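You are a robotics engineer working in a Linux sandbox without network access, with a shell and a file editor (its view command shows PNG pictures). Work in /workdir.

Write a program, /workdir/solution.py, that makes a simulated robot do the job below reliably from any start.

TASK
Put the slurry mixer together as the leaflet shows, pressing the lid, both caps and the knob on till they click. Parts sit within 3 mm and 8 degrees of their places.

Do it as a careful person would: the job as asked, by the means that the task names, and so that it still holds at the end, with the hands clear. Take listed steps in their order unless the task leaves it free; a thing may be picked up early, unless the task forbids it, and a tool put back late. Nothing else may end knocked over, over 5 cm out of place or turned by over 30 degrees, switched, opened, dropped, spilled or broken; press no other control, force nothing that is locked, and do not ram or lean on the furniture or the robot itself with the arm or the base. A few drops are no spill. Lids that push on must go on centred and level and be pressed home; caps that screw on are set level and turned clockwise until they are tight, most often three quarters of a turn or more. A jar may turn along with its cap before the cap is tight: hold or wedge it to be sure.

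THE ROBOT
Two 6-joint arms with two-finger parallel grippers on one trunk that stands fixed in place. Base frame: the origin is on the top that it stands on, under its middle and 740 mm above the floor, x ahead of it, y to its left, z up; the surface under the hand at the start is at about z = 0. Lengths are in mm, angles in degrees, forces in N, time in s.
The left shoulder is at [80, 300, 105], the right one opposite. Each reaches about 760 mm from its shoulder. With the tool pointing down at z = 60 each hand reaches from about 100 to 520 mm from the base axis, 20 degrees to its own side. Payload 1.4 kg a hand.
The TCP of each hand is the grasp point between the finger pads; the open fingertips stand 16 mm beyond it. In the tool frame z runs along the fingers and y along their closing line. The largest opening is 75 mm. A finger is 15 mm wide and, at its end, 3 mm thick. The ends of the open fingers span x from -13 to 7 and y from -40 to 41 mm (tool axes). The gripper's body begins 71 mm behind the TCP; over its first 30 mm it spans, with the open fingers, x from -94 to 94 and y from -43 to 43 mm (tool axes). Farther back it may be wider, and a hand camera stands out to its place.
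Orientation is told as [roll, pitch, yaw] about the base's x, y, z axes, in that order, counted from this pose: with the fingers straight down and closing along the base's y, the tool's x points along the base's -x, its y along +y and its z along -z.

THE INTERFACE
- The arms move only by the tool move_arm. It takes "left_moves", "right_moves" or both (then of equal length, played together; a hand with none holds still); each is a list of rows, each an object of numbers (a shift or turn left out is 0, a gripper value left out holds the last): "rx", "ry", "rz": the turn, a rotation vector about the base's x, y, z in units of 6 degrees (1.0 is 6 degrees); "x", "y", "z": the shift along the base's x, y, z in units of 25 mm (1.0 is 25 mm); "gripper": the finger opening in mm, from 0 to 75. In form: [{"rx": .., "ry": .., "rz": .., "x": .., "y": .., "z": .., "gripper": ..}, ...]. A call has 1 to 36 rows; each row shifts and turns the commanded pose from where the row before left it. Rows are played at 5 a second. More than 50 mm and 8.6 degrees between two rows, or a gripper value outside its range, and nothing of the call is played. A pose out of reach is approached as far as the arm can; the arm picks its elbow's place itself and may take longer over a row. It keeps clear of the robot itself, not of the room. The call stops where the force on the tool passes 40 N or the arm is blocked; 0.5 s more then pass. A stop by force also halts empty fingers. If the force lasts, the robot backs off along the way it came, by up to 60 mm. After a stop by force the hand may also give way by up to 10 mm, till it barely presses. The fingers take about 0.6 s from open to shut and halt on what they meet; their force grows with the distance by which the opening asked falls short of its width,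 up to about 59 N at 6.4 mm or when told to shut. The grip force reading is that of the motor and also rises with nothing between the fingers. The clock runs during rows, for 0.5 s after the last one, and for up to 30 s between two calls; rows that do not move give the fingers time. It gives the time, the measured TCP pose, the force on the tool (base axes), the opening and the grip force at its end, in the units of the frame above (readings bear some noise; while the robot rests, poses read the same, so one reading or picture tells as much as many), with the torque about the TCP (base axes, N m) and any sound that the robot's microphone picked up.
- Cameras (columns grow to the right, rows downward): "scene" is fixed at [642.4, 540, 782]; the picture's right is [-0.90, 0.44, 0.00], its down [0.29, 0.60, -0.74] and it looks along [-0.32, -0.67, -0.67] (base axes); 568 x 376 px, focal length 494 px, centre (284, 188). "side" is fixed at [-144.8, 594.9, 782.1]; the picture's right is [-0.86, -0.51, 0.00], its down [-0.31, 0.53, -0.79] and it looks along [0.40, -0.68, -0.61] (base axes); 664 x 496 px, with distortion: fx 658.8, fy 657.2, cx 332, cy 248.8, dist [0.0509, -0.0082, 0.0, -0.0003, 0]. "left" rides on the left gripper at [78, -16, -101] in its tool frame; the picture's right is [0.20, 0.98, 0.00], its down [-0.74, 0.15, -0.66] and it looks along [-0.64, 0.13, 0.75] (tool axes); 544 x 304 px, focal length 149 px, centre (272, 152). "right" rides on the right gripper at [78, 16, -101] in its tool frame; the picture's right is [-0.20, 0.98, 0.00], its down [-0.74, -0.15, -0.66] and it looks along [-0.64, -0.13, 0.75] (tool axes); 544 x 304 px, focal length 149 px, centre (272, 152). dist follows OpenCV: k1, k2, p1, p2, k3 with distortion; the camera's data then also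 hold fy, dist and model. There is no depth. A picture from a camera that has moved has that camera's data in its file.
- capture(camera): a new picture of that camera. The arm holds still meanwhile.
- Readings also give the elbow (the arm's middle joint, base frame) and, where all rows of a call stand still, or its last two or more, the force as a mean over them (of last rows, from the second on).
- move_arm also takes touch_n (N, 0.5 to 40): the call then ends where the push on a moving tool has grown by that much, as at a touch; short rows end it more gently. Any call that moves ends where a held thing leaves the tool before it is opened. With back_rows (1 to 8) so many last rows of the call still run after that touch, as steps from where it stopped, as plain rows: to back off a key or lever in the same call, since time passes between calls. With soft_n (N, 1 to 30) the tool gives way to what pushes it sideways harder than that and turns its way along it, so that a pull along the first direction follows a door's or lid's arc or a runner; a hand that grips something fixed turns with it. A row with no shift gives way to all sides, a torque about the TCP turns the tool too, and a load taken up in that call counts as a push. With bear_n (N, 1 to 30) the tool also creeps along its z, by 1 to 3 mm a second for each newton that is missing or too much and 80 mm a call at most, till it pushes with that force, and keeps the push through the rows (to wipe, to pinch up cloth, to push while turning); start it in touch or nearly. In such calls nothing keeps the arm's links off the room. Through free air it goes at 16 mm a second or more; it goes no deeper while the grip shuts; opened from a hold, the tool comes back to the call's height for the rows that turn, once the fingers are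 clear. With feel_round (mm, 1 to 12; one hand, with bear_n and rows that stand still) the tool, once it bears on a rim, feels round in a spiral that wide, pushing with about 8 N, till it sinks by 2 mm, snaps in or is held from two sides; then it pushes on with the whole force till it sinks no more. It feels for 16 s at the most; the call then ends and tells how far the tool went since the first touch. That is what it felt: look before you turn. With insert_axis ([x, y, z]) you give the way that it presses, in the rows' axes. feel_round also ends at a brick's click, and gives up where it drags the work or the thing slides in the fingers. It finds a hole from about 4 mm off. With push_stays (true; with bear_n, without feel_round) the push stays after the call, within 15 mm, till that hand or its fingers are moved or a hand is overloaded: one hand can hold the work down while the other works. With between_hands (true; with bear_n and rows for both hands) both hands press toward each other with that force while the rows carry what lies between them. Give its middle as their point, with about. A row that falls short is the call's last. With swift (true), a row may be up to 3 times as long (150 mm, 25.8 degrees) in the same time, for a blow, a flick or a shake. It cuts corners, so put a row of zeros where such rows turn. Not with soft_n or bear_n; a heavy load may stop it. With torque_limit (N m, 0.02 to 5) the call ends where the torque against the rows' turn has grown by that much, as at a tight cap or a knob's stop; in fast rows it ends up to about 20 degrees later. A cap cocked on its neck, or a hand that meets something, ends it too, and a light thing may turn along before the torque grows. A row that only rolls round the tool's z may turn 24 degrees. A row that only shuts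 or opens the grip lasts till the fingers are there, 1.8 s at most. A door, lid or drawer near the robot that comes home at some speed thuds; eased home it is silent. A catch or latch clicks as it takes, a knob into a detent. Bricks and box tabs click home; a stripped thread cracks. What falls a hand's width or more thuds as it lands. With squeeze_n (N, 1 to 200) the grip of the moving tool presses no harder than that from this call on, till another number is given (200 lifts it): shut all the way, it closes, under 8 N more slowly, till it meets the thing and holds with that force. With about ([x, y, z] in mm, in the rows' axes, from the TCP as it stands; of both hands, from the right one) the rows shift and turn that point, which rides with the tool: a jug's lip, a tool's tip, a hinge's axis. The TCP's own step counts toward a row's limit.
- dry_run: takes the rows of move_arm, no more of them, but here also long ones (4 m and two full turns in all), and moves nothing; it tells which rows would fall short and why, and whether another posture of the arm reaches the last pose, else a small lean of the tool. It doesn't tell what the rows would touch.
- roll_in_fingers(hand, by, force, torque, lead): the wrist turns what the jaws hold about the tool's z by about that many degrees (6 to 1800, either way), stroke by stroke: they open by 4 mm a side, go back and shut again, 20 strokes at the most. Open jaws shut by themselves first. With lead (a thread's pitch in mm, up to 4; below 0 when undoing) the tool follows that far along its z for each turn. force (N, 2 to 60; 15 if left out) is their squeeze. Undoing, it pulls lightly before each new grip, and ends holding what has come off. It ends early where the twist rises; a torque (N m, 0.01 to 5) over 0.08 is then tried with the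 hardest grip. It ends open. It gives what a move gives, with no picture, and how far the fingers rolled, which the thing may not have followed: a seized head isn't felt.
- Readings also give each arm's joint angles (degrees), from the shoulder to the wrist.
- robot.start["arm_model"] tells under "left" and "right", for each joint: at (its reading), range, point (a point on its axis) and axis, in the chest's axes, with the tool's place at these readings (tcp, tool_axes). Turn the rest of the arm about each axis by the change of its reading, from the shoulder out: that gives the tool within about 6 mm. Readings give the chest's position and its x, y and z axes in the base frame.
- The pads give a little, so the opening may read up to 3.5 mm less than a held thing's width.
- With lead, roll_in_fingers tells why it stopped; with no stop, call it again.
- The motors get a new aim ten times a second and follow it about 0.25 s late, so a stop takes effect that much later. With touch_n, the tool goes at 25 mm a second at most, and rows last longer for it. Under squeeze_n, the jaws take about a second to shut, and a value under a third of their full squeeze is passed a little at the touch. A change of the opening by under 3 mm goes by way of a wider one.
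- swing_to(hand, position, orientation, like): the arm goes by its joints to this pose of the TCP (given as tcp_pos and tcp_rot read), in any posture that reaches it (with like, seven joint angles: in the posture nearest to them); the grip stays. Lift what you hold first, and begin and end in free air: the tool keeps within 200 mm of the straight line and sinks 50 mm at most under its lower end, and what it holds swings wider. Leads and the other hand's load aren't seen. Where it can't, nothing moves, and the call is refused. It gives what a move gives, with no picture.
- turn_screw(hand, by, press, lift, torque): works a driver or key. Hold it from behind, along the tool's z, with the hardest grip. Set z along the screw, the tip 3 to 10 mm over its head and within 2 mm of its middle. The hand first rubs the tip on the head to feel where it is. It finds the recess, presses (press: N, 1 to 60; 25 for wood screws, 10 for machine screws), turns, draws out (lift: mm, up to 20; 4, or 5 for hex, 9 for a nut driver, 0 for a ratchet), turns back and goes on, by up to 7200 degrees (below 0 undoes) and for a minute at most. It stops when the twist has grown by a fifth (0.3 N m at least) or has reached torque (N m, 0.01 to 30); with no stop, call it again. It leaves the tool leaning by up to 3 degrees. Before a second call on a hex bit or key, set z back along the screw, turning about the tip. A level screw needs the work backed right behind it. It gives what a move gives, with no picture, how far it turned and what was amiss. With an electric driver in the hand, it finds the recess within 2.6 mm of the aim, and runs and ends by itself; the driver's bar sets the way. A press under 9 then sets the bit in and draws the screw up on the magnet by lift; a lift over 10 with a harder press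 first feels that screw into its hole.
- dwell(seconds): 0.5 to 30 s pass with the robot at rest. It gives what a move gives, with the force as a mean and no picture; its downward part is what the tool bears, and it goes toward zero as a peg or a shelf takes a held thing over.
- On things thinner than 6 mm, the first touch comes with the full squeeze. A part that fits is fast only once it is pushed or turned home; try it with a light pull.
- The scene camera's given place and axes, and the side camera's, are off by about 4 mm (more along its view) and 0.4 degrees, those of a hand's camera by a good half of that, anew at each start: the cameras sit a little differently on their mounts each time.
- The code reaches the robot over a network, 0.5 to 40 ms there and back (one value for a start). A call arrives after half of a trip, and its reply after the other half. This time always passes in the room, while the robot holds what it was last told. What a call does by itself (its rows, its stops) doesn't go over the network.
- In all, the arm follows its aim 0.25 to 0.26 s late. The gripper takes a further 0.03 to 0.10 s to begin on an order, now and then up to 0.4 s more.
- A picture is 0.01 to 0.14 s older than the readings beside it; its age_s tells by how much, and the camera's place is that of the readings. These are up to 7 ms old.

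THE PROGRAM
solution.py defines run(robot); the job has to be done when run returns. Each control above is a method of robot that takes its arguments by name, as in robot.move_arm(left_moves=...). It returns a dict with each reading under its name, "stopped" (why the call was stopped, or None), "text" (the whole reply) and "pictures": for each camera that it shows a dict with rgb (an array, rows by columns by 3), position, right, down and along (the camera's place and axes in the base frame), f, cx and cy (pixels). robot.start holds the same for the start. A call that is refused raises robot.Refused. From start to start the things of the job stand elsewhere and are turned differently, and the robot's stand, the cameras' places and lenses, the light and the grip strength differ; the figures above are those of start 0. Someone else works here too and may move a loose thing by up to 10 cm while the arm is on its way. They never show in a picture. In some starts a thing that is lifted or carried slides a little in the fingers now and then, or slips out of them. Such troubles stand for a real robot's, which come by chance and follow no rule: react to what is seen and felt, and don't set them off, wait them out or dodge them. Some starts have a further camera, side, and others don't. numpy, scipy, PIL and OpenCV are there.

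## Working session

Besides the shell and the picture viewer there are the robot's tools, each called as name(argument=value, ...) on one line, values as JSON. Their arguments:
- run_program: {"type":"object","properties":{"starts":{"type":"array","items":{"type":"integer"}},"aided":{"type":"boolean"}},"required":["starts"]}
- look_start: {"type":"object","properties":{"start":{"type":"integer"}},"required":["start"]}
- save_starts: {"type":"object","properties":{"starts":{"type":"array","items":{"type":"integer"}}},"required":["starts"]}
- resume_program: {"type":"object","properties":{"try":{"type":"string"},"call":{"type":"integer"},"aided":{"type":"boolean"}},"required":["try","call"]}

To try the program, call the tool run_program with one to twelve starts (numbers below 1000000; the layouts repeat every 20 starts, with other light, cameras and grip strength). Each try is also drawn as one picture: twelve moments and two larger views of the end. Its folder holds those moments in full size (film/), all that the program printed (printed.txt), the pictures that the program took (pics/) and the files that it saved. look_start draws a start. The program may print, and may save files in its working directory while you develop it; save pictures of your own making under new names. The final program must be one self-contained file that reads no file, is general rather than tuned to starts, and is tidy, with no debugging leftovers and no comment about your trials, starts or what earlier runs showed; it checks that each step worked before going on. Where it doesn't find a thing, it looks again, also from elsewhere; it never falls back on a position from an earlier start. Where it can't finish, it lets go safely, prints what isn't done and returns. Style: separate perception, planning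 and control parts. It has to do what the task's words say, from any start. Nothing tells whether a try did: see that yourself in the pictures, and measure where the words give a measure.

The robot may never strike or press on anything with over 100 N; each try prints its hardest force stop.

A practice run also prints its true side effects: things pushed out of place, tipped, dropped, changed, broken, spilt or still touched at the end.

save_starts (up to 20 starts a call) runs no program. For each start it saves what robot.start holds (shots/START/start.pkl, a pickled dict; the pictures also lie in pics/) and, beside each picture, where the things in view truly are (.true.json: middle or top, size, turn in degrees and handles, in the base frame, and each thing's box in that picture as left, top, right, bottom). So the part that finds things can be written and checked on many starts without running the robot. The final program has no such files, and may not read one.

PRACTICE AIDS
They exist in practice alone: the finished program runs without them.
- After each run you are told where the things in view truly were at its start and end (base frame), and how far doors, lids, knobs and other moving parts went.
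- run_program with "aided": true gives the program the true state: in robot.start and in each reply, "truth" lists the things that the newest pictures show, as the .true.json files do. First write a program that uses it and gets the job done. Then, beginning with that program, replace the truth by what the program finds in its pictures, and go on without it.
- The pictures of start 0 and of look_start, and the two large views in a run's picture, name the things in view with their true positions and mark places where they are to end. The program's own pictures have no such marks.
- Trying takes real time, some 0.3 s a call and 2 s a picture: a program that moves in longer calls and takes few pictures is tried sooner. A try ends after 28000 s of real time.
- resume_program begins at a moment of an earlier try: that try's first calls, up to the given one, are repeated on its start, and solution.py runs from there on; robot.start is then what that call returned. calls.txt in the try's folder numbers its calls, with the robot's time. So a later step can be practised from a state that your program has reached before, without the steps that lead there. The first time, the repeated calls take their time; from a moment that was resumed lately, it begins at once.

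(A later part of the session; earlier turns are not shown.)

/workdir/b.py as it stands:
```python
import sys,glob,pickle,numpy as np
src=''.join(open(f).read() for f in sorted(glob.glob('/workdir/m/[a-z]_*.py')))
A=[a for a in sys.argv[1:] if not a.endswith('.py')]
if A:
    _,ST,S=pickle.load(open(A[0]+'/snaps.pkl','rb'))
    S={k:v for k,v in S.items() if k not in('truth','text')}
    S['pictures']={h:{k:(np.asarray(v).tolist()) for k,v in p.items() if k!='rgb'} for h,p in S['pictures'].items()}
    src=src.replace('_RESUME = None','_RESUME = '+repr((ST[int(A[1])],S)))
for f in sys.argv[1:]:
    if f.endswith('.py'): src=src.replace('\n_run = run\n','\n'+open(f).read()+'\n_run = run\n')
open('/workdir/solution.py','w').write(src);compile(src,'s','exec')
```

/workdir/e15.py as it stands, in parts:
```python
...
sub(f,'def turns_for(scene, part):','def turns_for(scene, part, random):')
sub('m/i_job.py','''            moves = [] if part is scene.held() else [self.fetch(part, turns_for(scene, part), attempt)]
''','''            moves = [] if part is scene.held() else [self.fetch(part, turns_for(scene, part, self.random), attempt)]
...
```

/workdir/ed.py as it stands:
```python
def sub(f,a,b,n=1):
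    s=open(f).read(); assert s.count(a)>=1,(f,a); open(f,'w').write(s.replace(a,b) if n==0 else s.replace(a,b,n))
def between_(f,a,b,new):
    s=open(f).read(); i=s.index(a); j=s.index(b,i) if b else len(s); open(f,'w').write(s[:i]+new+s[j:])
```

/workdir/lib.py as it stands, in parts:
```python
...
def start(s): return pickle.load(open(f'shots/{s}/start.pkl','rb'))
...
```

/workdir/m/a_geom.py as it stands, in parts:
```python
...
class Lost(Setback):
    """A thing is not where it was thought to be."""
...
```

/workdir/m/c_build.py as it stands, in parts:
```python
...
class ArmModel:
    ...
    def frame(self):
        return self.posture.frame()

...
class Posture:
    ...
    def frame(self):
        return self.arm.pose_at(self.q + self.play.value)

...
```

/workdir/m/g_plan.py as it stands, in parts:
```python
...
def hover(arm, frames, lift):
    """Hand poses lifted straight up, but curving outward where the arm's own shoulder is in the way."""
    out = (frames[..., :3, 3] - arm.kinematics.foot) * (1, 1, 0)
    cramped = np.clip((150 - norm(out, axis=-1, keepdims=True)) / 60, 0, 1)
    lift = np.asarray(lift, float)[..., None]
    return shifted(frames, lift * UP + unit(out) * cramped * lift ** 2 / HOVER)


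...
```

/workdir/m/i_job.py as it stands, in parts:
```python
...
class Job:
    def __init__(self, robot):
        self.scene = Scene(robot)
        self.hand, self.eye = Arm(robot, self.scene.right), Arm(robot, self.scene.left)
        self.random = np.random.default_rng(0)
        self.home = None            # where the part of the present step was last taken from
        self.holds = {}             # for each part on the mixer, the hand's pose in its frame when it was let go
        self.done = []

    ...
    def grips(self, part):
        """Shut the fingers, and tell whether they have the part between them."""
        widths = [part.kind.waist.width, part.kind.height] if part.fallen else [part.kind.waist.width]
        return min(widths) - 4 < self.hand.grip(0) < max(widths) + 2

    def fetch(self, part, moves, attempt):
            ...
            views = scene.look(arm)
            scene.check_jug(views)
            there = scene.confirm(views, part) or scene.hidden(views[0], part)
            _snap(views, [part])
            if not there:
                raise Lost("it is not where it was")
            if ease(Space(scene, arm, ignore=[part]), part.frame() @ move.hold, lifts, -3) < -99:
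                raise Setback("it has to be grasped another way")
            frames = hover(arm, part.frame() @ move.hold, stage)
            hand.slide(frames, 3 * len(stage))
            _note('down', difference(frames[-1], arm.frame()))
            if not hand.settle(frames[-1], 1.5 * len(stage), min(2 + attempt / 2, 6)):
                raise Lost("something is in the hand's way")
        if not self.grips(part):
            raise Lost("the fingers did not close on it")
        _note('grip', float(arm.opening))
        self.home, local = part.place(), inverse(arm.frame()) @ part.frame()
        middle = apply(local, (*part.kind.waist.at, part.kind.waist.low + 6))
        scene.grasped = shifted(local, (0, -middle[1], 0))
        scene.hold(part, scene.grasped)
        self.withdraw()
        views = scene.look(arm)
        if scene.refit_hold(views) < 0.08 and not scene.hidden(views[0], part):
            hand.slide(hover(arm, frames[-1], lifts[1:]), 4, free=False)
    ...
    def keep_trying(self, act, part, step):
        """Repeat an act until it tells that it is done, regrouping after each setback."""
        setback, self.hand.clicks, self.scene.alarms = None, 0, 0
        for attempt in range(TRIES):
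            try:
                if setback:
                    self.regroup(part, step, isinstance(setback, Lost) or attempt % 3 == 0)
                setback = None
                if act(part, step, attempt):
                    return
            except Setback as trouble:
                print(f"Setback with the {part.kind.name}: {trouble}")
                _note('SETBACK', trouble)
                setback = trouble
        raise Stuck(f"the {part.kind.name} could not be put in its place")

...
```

View /workdir/v/a.png

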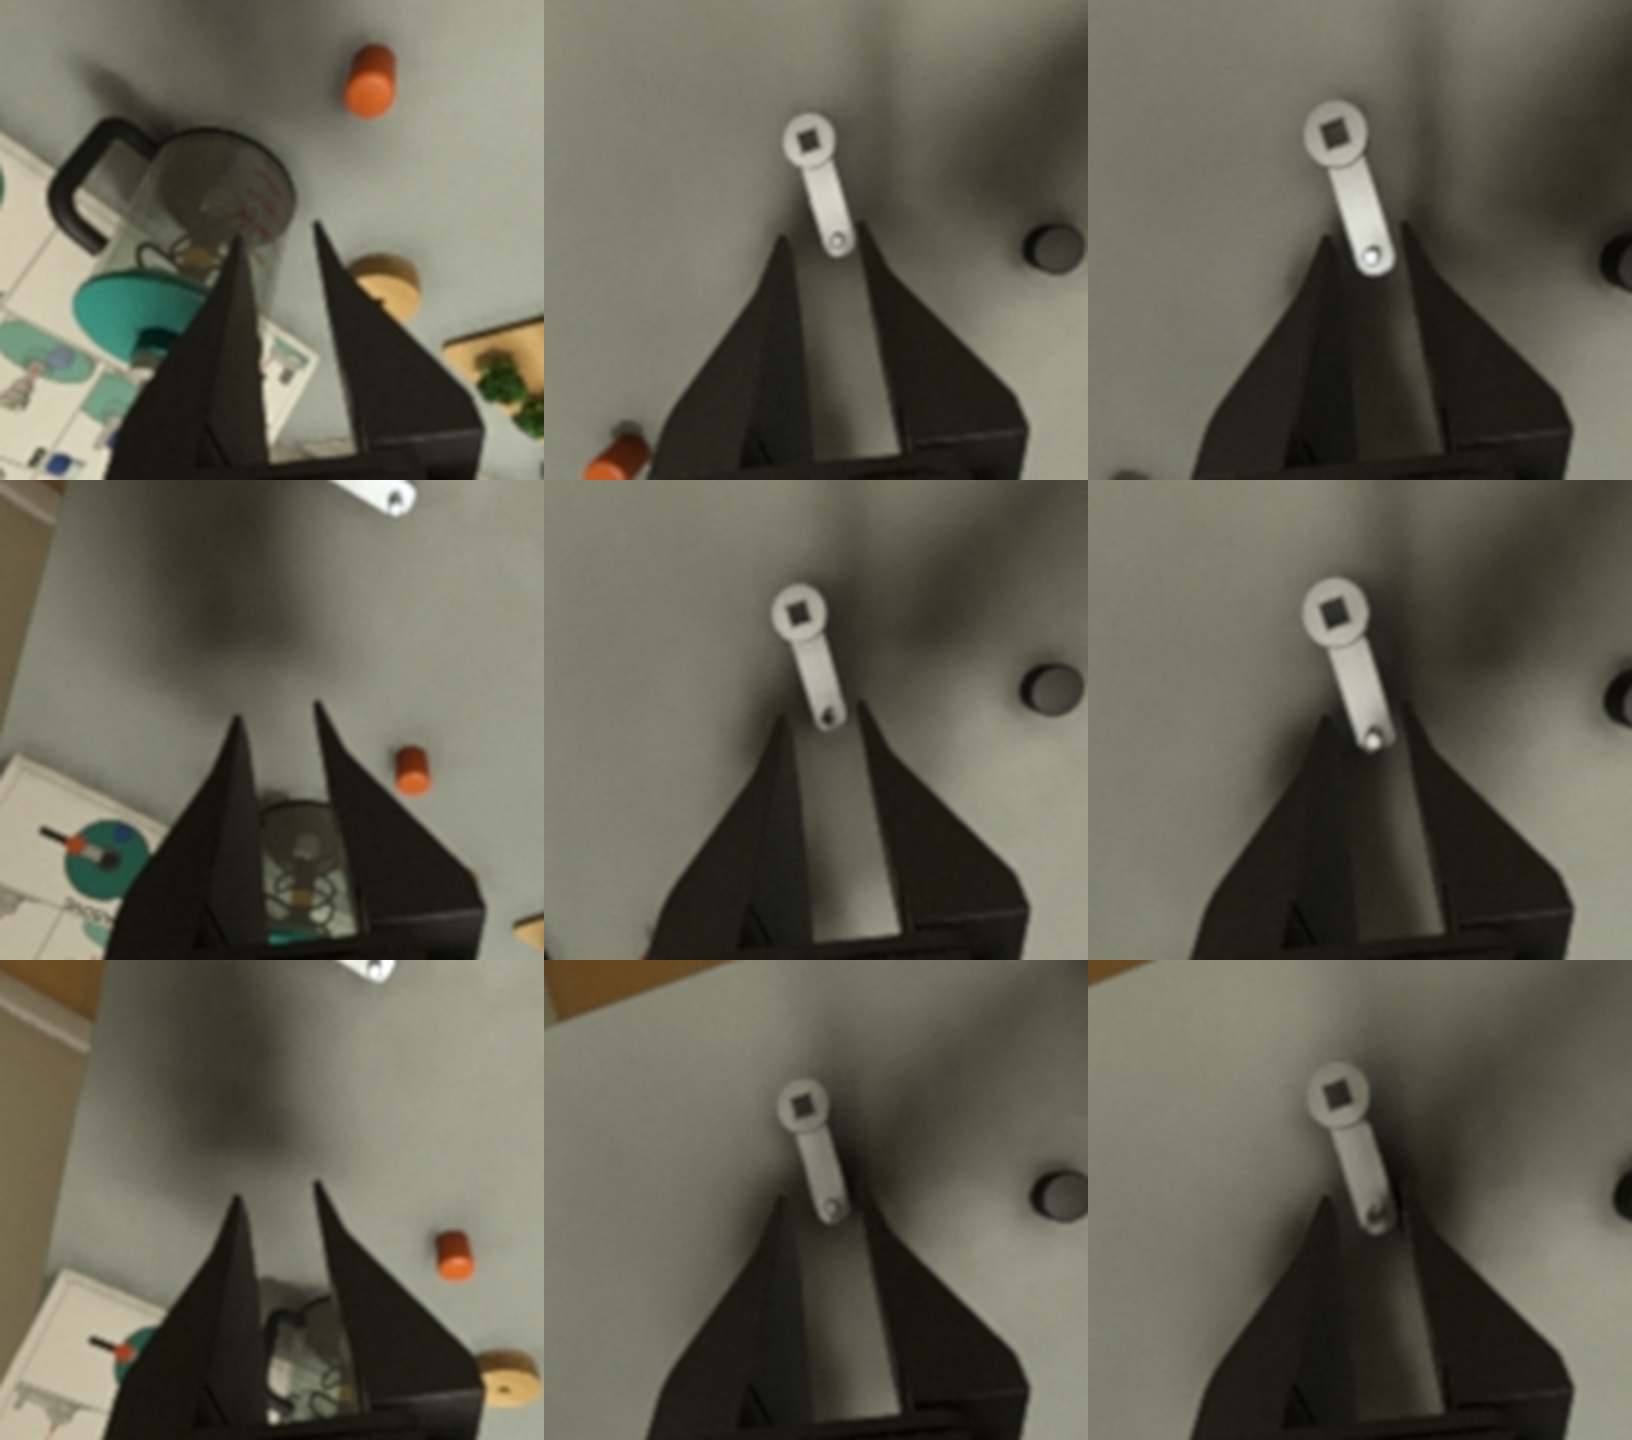

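```bash
cd /workdir && cat > solution.py <<'EOF'
def run(robot):
    print(robot.start["text"][:900])
    r=robot.capture(camera="right")
    print([t for t in r.get("truth",[]) if 'crank' in str(t)][:2])
    robot.capture(camera="scene")
EOF
```

```text
(no output)
```

resume_program(try="runs/040_start304", call=329, aided=true)

```text
start 304: the program ran to its end; ended at 771 s after 2 calls; force stops 0; side effects: mx crank is still touched; picture: runs/041_start304/film.png
truly, at the start (base frame, mm): mixer jug middle [445.0, -138.0, 55.0], turned -100.0 degrees; square shaft middle [416.0, 8.0, 81.0], turned -79.0 degrees; wire beater middle [126.0, -144.0, 15.0], turned 165.0 degrees; beater spacer middle [256.0, -145.0, 6.0], turned 0.0 degrees; wire beater middle [326.0, 39.0, 15.0], turned -6.0 degrees; shaft bush middle [270.0, -45.0, 12.0], turned -85.0 degrees; mixer crank middle [233.0, -262.0, 12.0], turned 109.0 degrees; mixer lid middle [346.0, -287.0, 13.0], turned -99.0 degrees; shaft cap middle [135.0, -240.0, 8.0], turned 41.0 degrees; crank knob middle [330.0, -123.0, 14.0], turned 34.0 degrees; spout cap middle [491.0, -326.0, 8.0], turned 77.0 degrees; broccoli crown middle [386.0, 279.0, 29.0], turned -146.0 degrees; broccoli crown middle [386.0, 207.0, 29.0], turned -99.0 degrees; pineapple chunk middle [312.0, 279.0, 18.0], turned -177.0 degrees; pineapple chunk middle [313.0, 206.0, 18.0], turned -130.0 degrees; vegetable board middle [314.0, 207.0, 5.0], turned -90.0 degrees
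truly, at the end (base frame, mm): mixer jug middle [445.0, -138.0, 55.0], turned -101.0 degrees; square shaft middle [449.0, -118.0, 83.0], turned -99.0 degrees; wire beater middle [449.0, -118.0, 43.0], turned 81.0 degrees; beater spacer middle [448.0, -118.0, 65.0], turned -8.0 degrees; wire beater middle [449.0, -118.0, 85.0], turned -7.0 degrees; shaft bush middle [449.0, -118.0, 126.0], turned -101.0 degrees; mixer crank middle [229.0, -264.0, 12.0], turned 100.0 degrees; mixer lid middle [449.0, -118.0, 115.0], turned -101.0 degrees; shaft cap middle [135.0, -240.0, 8.0], turned 41.0 degrees; crank knob middle [330.0, -123.0, 14.0], turned 34.0 degrees; spout cap middle [415.0, -112.0, 123.0], turned 104.0 degrees; pineapple chunk middle [312.0, 279.0, 18.0], turned -177.0 degrees; broccoli crown middle [386.0, 279.0, 29.0], turned -146.0 degrees; mushroom cap middle [242.0, 279.0, 21.0], turned 121.0 degrees; pineapple chunk middle [313.0, 206.0, 18.0], turned -130.0 degrees; broccoli crown middle [386.0, 207.0, 29.0], turned -99.0 degrees
time: 770.9
left_tcp_pos: [313.6, 301.1, 253.1]
left_tcp_rot: [0.5, -35.3, -0.1]
left_ft_force: [0.2, 0.3, 0.0]
left_mean force: [0.17, -0.14, 0.01]
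left_wrist_torque: [0.01, 0.0, 0.02]
left_gripper_width: 0.0
left_finger_force: 43.9
left_joint angles: [0.1, -20.0, 0.0, 95.0, 69.8, 90.4, 0.0]
left_elbow: [-10.1, 299.9, 353.1]
right_tcp_pos: [232.1, -236.0, 29.5]
right_tcp_rot: [1.5, 31.9, 106.7]
right_ft_force: [-0.4, -0.7, 1.1]
right_mean force: [-0.19, -0.11, 0.0]
right_wrist_torque: [-0.02, -0.02, 0.01]
right_gripper_width: 13.0
right_finger_force: 33.7
right_joint angles: [52.8, 8.0, 0.0, 132.3, 61.1, 114.2, -48.8]
right_elbow: [94.1, -255.0, 366.0]
right joints allow a turn about the tool's z of: [180.0, -70.0]
chest position: [-0.0, 0.1, 105.1]
chest axes: [[1.0, 0.0, 0.0], [0.0, 1.0, 0.0], [0.0, 0.0, 1.0]]
[{'name': 'mixer crank', 'centre': [229.0, -264.0, 12.0], 'size': [61.0, 21.0, 24.0], 'yaw': 100.0, 'tilt': 1, 'foot_top_z': [0.0, 24.0]}, {'name': 'crank knob', 'centre': [330.0, -123.0, 14.0], 'size': [22.0, 22.0, 28.0], 'yaw': 34.0, 'tilt': 0, 'foot_top_z': [0.0, 28.0]}]
```

```bash
cd /workdir && cat > /tmp/e2.py <<'EOF'
import sys; sys.path.insert(0,'/workdir')
from ed import *
f='m/i_job.py'
sub(f,'''        self.holds = {} ''','''        self.rise = 0.0             # how much higher than planned it is grasped, if the fingers met its wider foot
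        self.holds = {} ''')
sub(f,'frames = hover(arm, part.frame() @ move.hold, stage)','frames = hover(arm, part.frame() @ move.hold, stage + self.rise)')
sub(f,'''        if not self.grips(part):
            raise Lost("the fingers did not close on it")''','''        if not self.grips(part):
            self.rise = np.clip(self.rise + 2.5 * np.sign(arm.opening - width), 0, 5)
            raise Lost("the fingers did not close on it")''')
sub(f,'setback, self.hand.clicks, self.scene.alarms = None, 0, 0','setback, self.rise, self.hand.clicks, self.scene.alarms = None, 0.0, 0, 0')
EOF
python3 /tmp/e2.py; python3 b.py; cat m/z_dev.py | head -80
```

```text
import pickle as _pickle, time as _time, re as _re, os as _os
np.set_printoptions(precision=2, suppress=True, linewidth=200)
class Recorder:
    def __init__(s, robot):
        s._r = robot; s.start = robot.start; s.Refused = robot.Refused; s.log = [('start', {}, robot.start)]
    def __getattr__(s, name):
        def call(**kw):
            try: o = getattr(s._r, name)(**kw)
            except s.Refused as e:
                s.log.append((name, kw, {'refused': str(e)})); _note('REFUSED', str(e)); raise
            s.log.append((name, kw, o))
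            if name not in ('capture', 'dry_run'):
                extra = [l for l in o['text'].split('\n') if not _re.match(r'(left|right)_|chest|time|(left|right) joints', l)]
                if extra: _note('TEXT', *extra)
            return o
        return call
_NOTES = []
def _note(*a):
    _NOTES.append('%d %s' % (len(_REC.log) - 1, ' '.join('%.2f' % x if isinstance(x, float) else str(x) for x in a)))
def _truth(name):
    for _, _, o in _REC.log[::-1][:1]:
        return [(t['centre'], t['yaw'], t['tilt'], t['foot_top_z']) for t in o.get('truth', []) if t['name'].endswith(name)]
def _yaws(scene):
    j = yaw_of(scene.the(JUG).frame())
    bs = sorted([t for t in scene.things if t.kind is BEATER], key=lambda t: t.position[2])
    est = [float(wrap(yaw_of(t.frame()) - j, 90)) for t in [scene.the(CRANK), scene.the(SHAFT)] + bs]
    T = {}
    for _, _, o in _REC.log[-2:]:
        for t in o.get('truth', []): T[t['name'] + (str(1 + (t['centre'][2] > 65)) if t['name'] == 'wire beater' else '')] = t['yaw']
    tr = [wrap(T[k] - T['mixer jug'], 90) if k in T and 'mixer jug' in T else 99 for k in ('mixer crank', 'square shaft', 'wire beater1', 'wire beater2', 'beater spacer', 'shaft bush')]
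    return 'est c%.1f s%.0f b%.0f %.0f' % tuple(est) + ' | true c%.0f s%.0f b%.0f %.0f sp%.0f bu%.0f' % tuple(tr)
_SNAPS = []
def _snap(views, things):
    n = len(_REC.log) - 1
    held = [t for t in things if isinstance(t.parent, ArmModel)] or things[-1:]
    c = apply(held[0].frame(), (0, 0, -18 * (held[0].kind is SHAFT and isinstance(held[0].parent, ArmModel))))
    for k, v in enumerate(views):
        _SNAPS.append((n - len(views) + 1 + k, v.project(c), [v.project(apply(t.frame(), v.outline(t, things)[0])) for t in things]))
_KINDS = {k.name: k for k in (JUG, STAND, SHAFT, BEATER, SPACER, LID, SPOUT_CAP, BUSH, CRANK, SHAFT_CAP, KNOB)}
_STATES = {}
def _state(job):
    s = job.scene
    return dict(done=len(job.done), fence=float(s.fence), homes=np.array(s.homes).tolist(), things=[(t.kind.name, t.origin.tolist(), t.shift.sigma.tolist(), t.shift.value.tolist(), -2 if t.parent is s.right else s.things.index(t.parent) if t.parent else -1, t.lie.tolist()) for t in s.things],
        arms=[([e.value.tolist() for e in a.model.errors], a.aim.tolist(), [a.band.tolist(), a.middle.tolist()], a.model.mount.tolist(), a.model.q.tolist(), a.model.opening) for a in (job.eye, job.hand)])
def _save(job):
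    _STATES[len(_REC.log) - 1] = _state(job); _note('SAVE', len(job.done), 'cpu %.0f' % _time.process_time())
_RESUME = None
def _restore(robot):
    if _RESUME is None: return None
    st, start = _RESUME
    robot.start = start
    job = Job(robot); s = job.scene
    job.done = STEPS[:st['done']]; s.fence = st['fence']; s.homes = list(np.array(st['homes']))
    s.things = [Thing(_KINDS[t[0]]) for t in st['things']]
    for t, (_, o, sg, v, p, lie) in zip(s.things, st['things']):
        t.put(np.array(o), sg, s.right if p == -2 else None if p < 0 else s.things[p], np.array(lie)); t.shift.value = np.array(v)
    for a, (er, c, b, m, q, op) in zip((job.eye, job.hand), st['arms']):
        for e, v in zip(a.model.errors, er): e.value = np.array(v)
        a.aim, (a.band, a.middle), a.model.mount = np.array(c), np.array(b), np.array(m); a.model.posture = Posture(a.model, np.array(q), op)
    return job
_run = run
def run(robot):
    global _REC
    _REC = Recorder(robot)
    try: _run(_REC)
    except Exception as e:
        import traceback; _note('CRASH', traceback.format_exc()[-900:]); print('CRASH', repr(e))
    finally:
        _note('END cpu %.0f' % _time.process_time())
        _pickle.dump(_REC.log, open('log.pkl', 'wb')); open('notes.txt', 'w').write('\n'.join(_NOTES) + '\n')
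        _pickle.dump((_SNAPS, _STATES, _REC.start), open('snaps.pkl', 'wb'))
```

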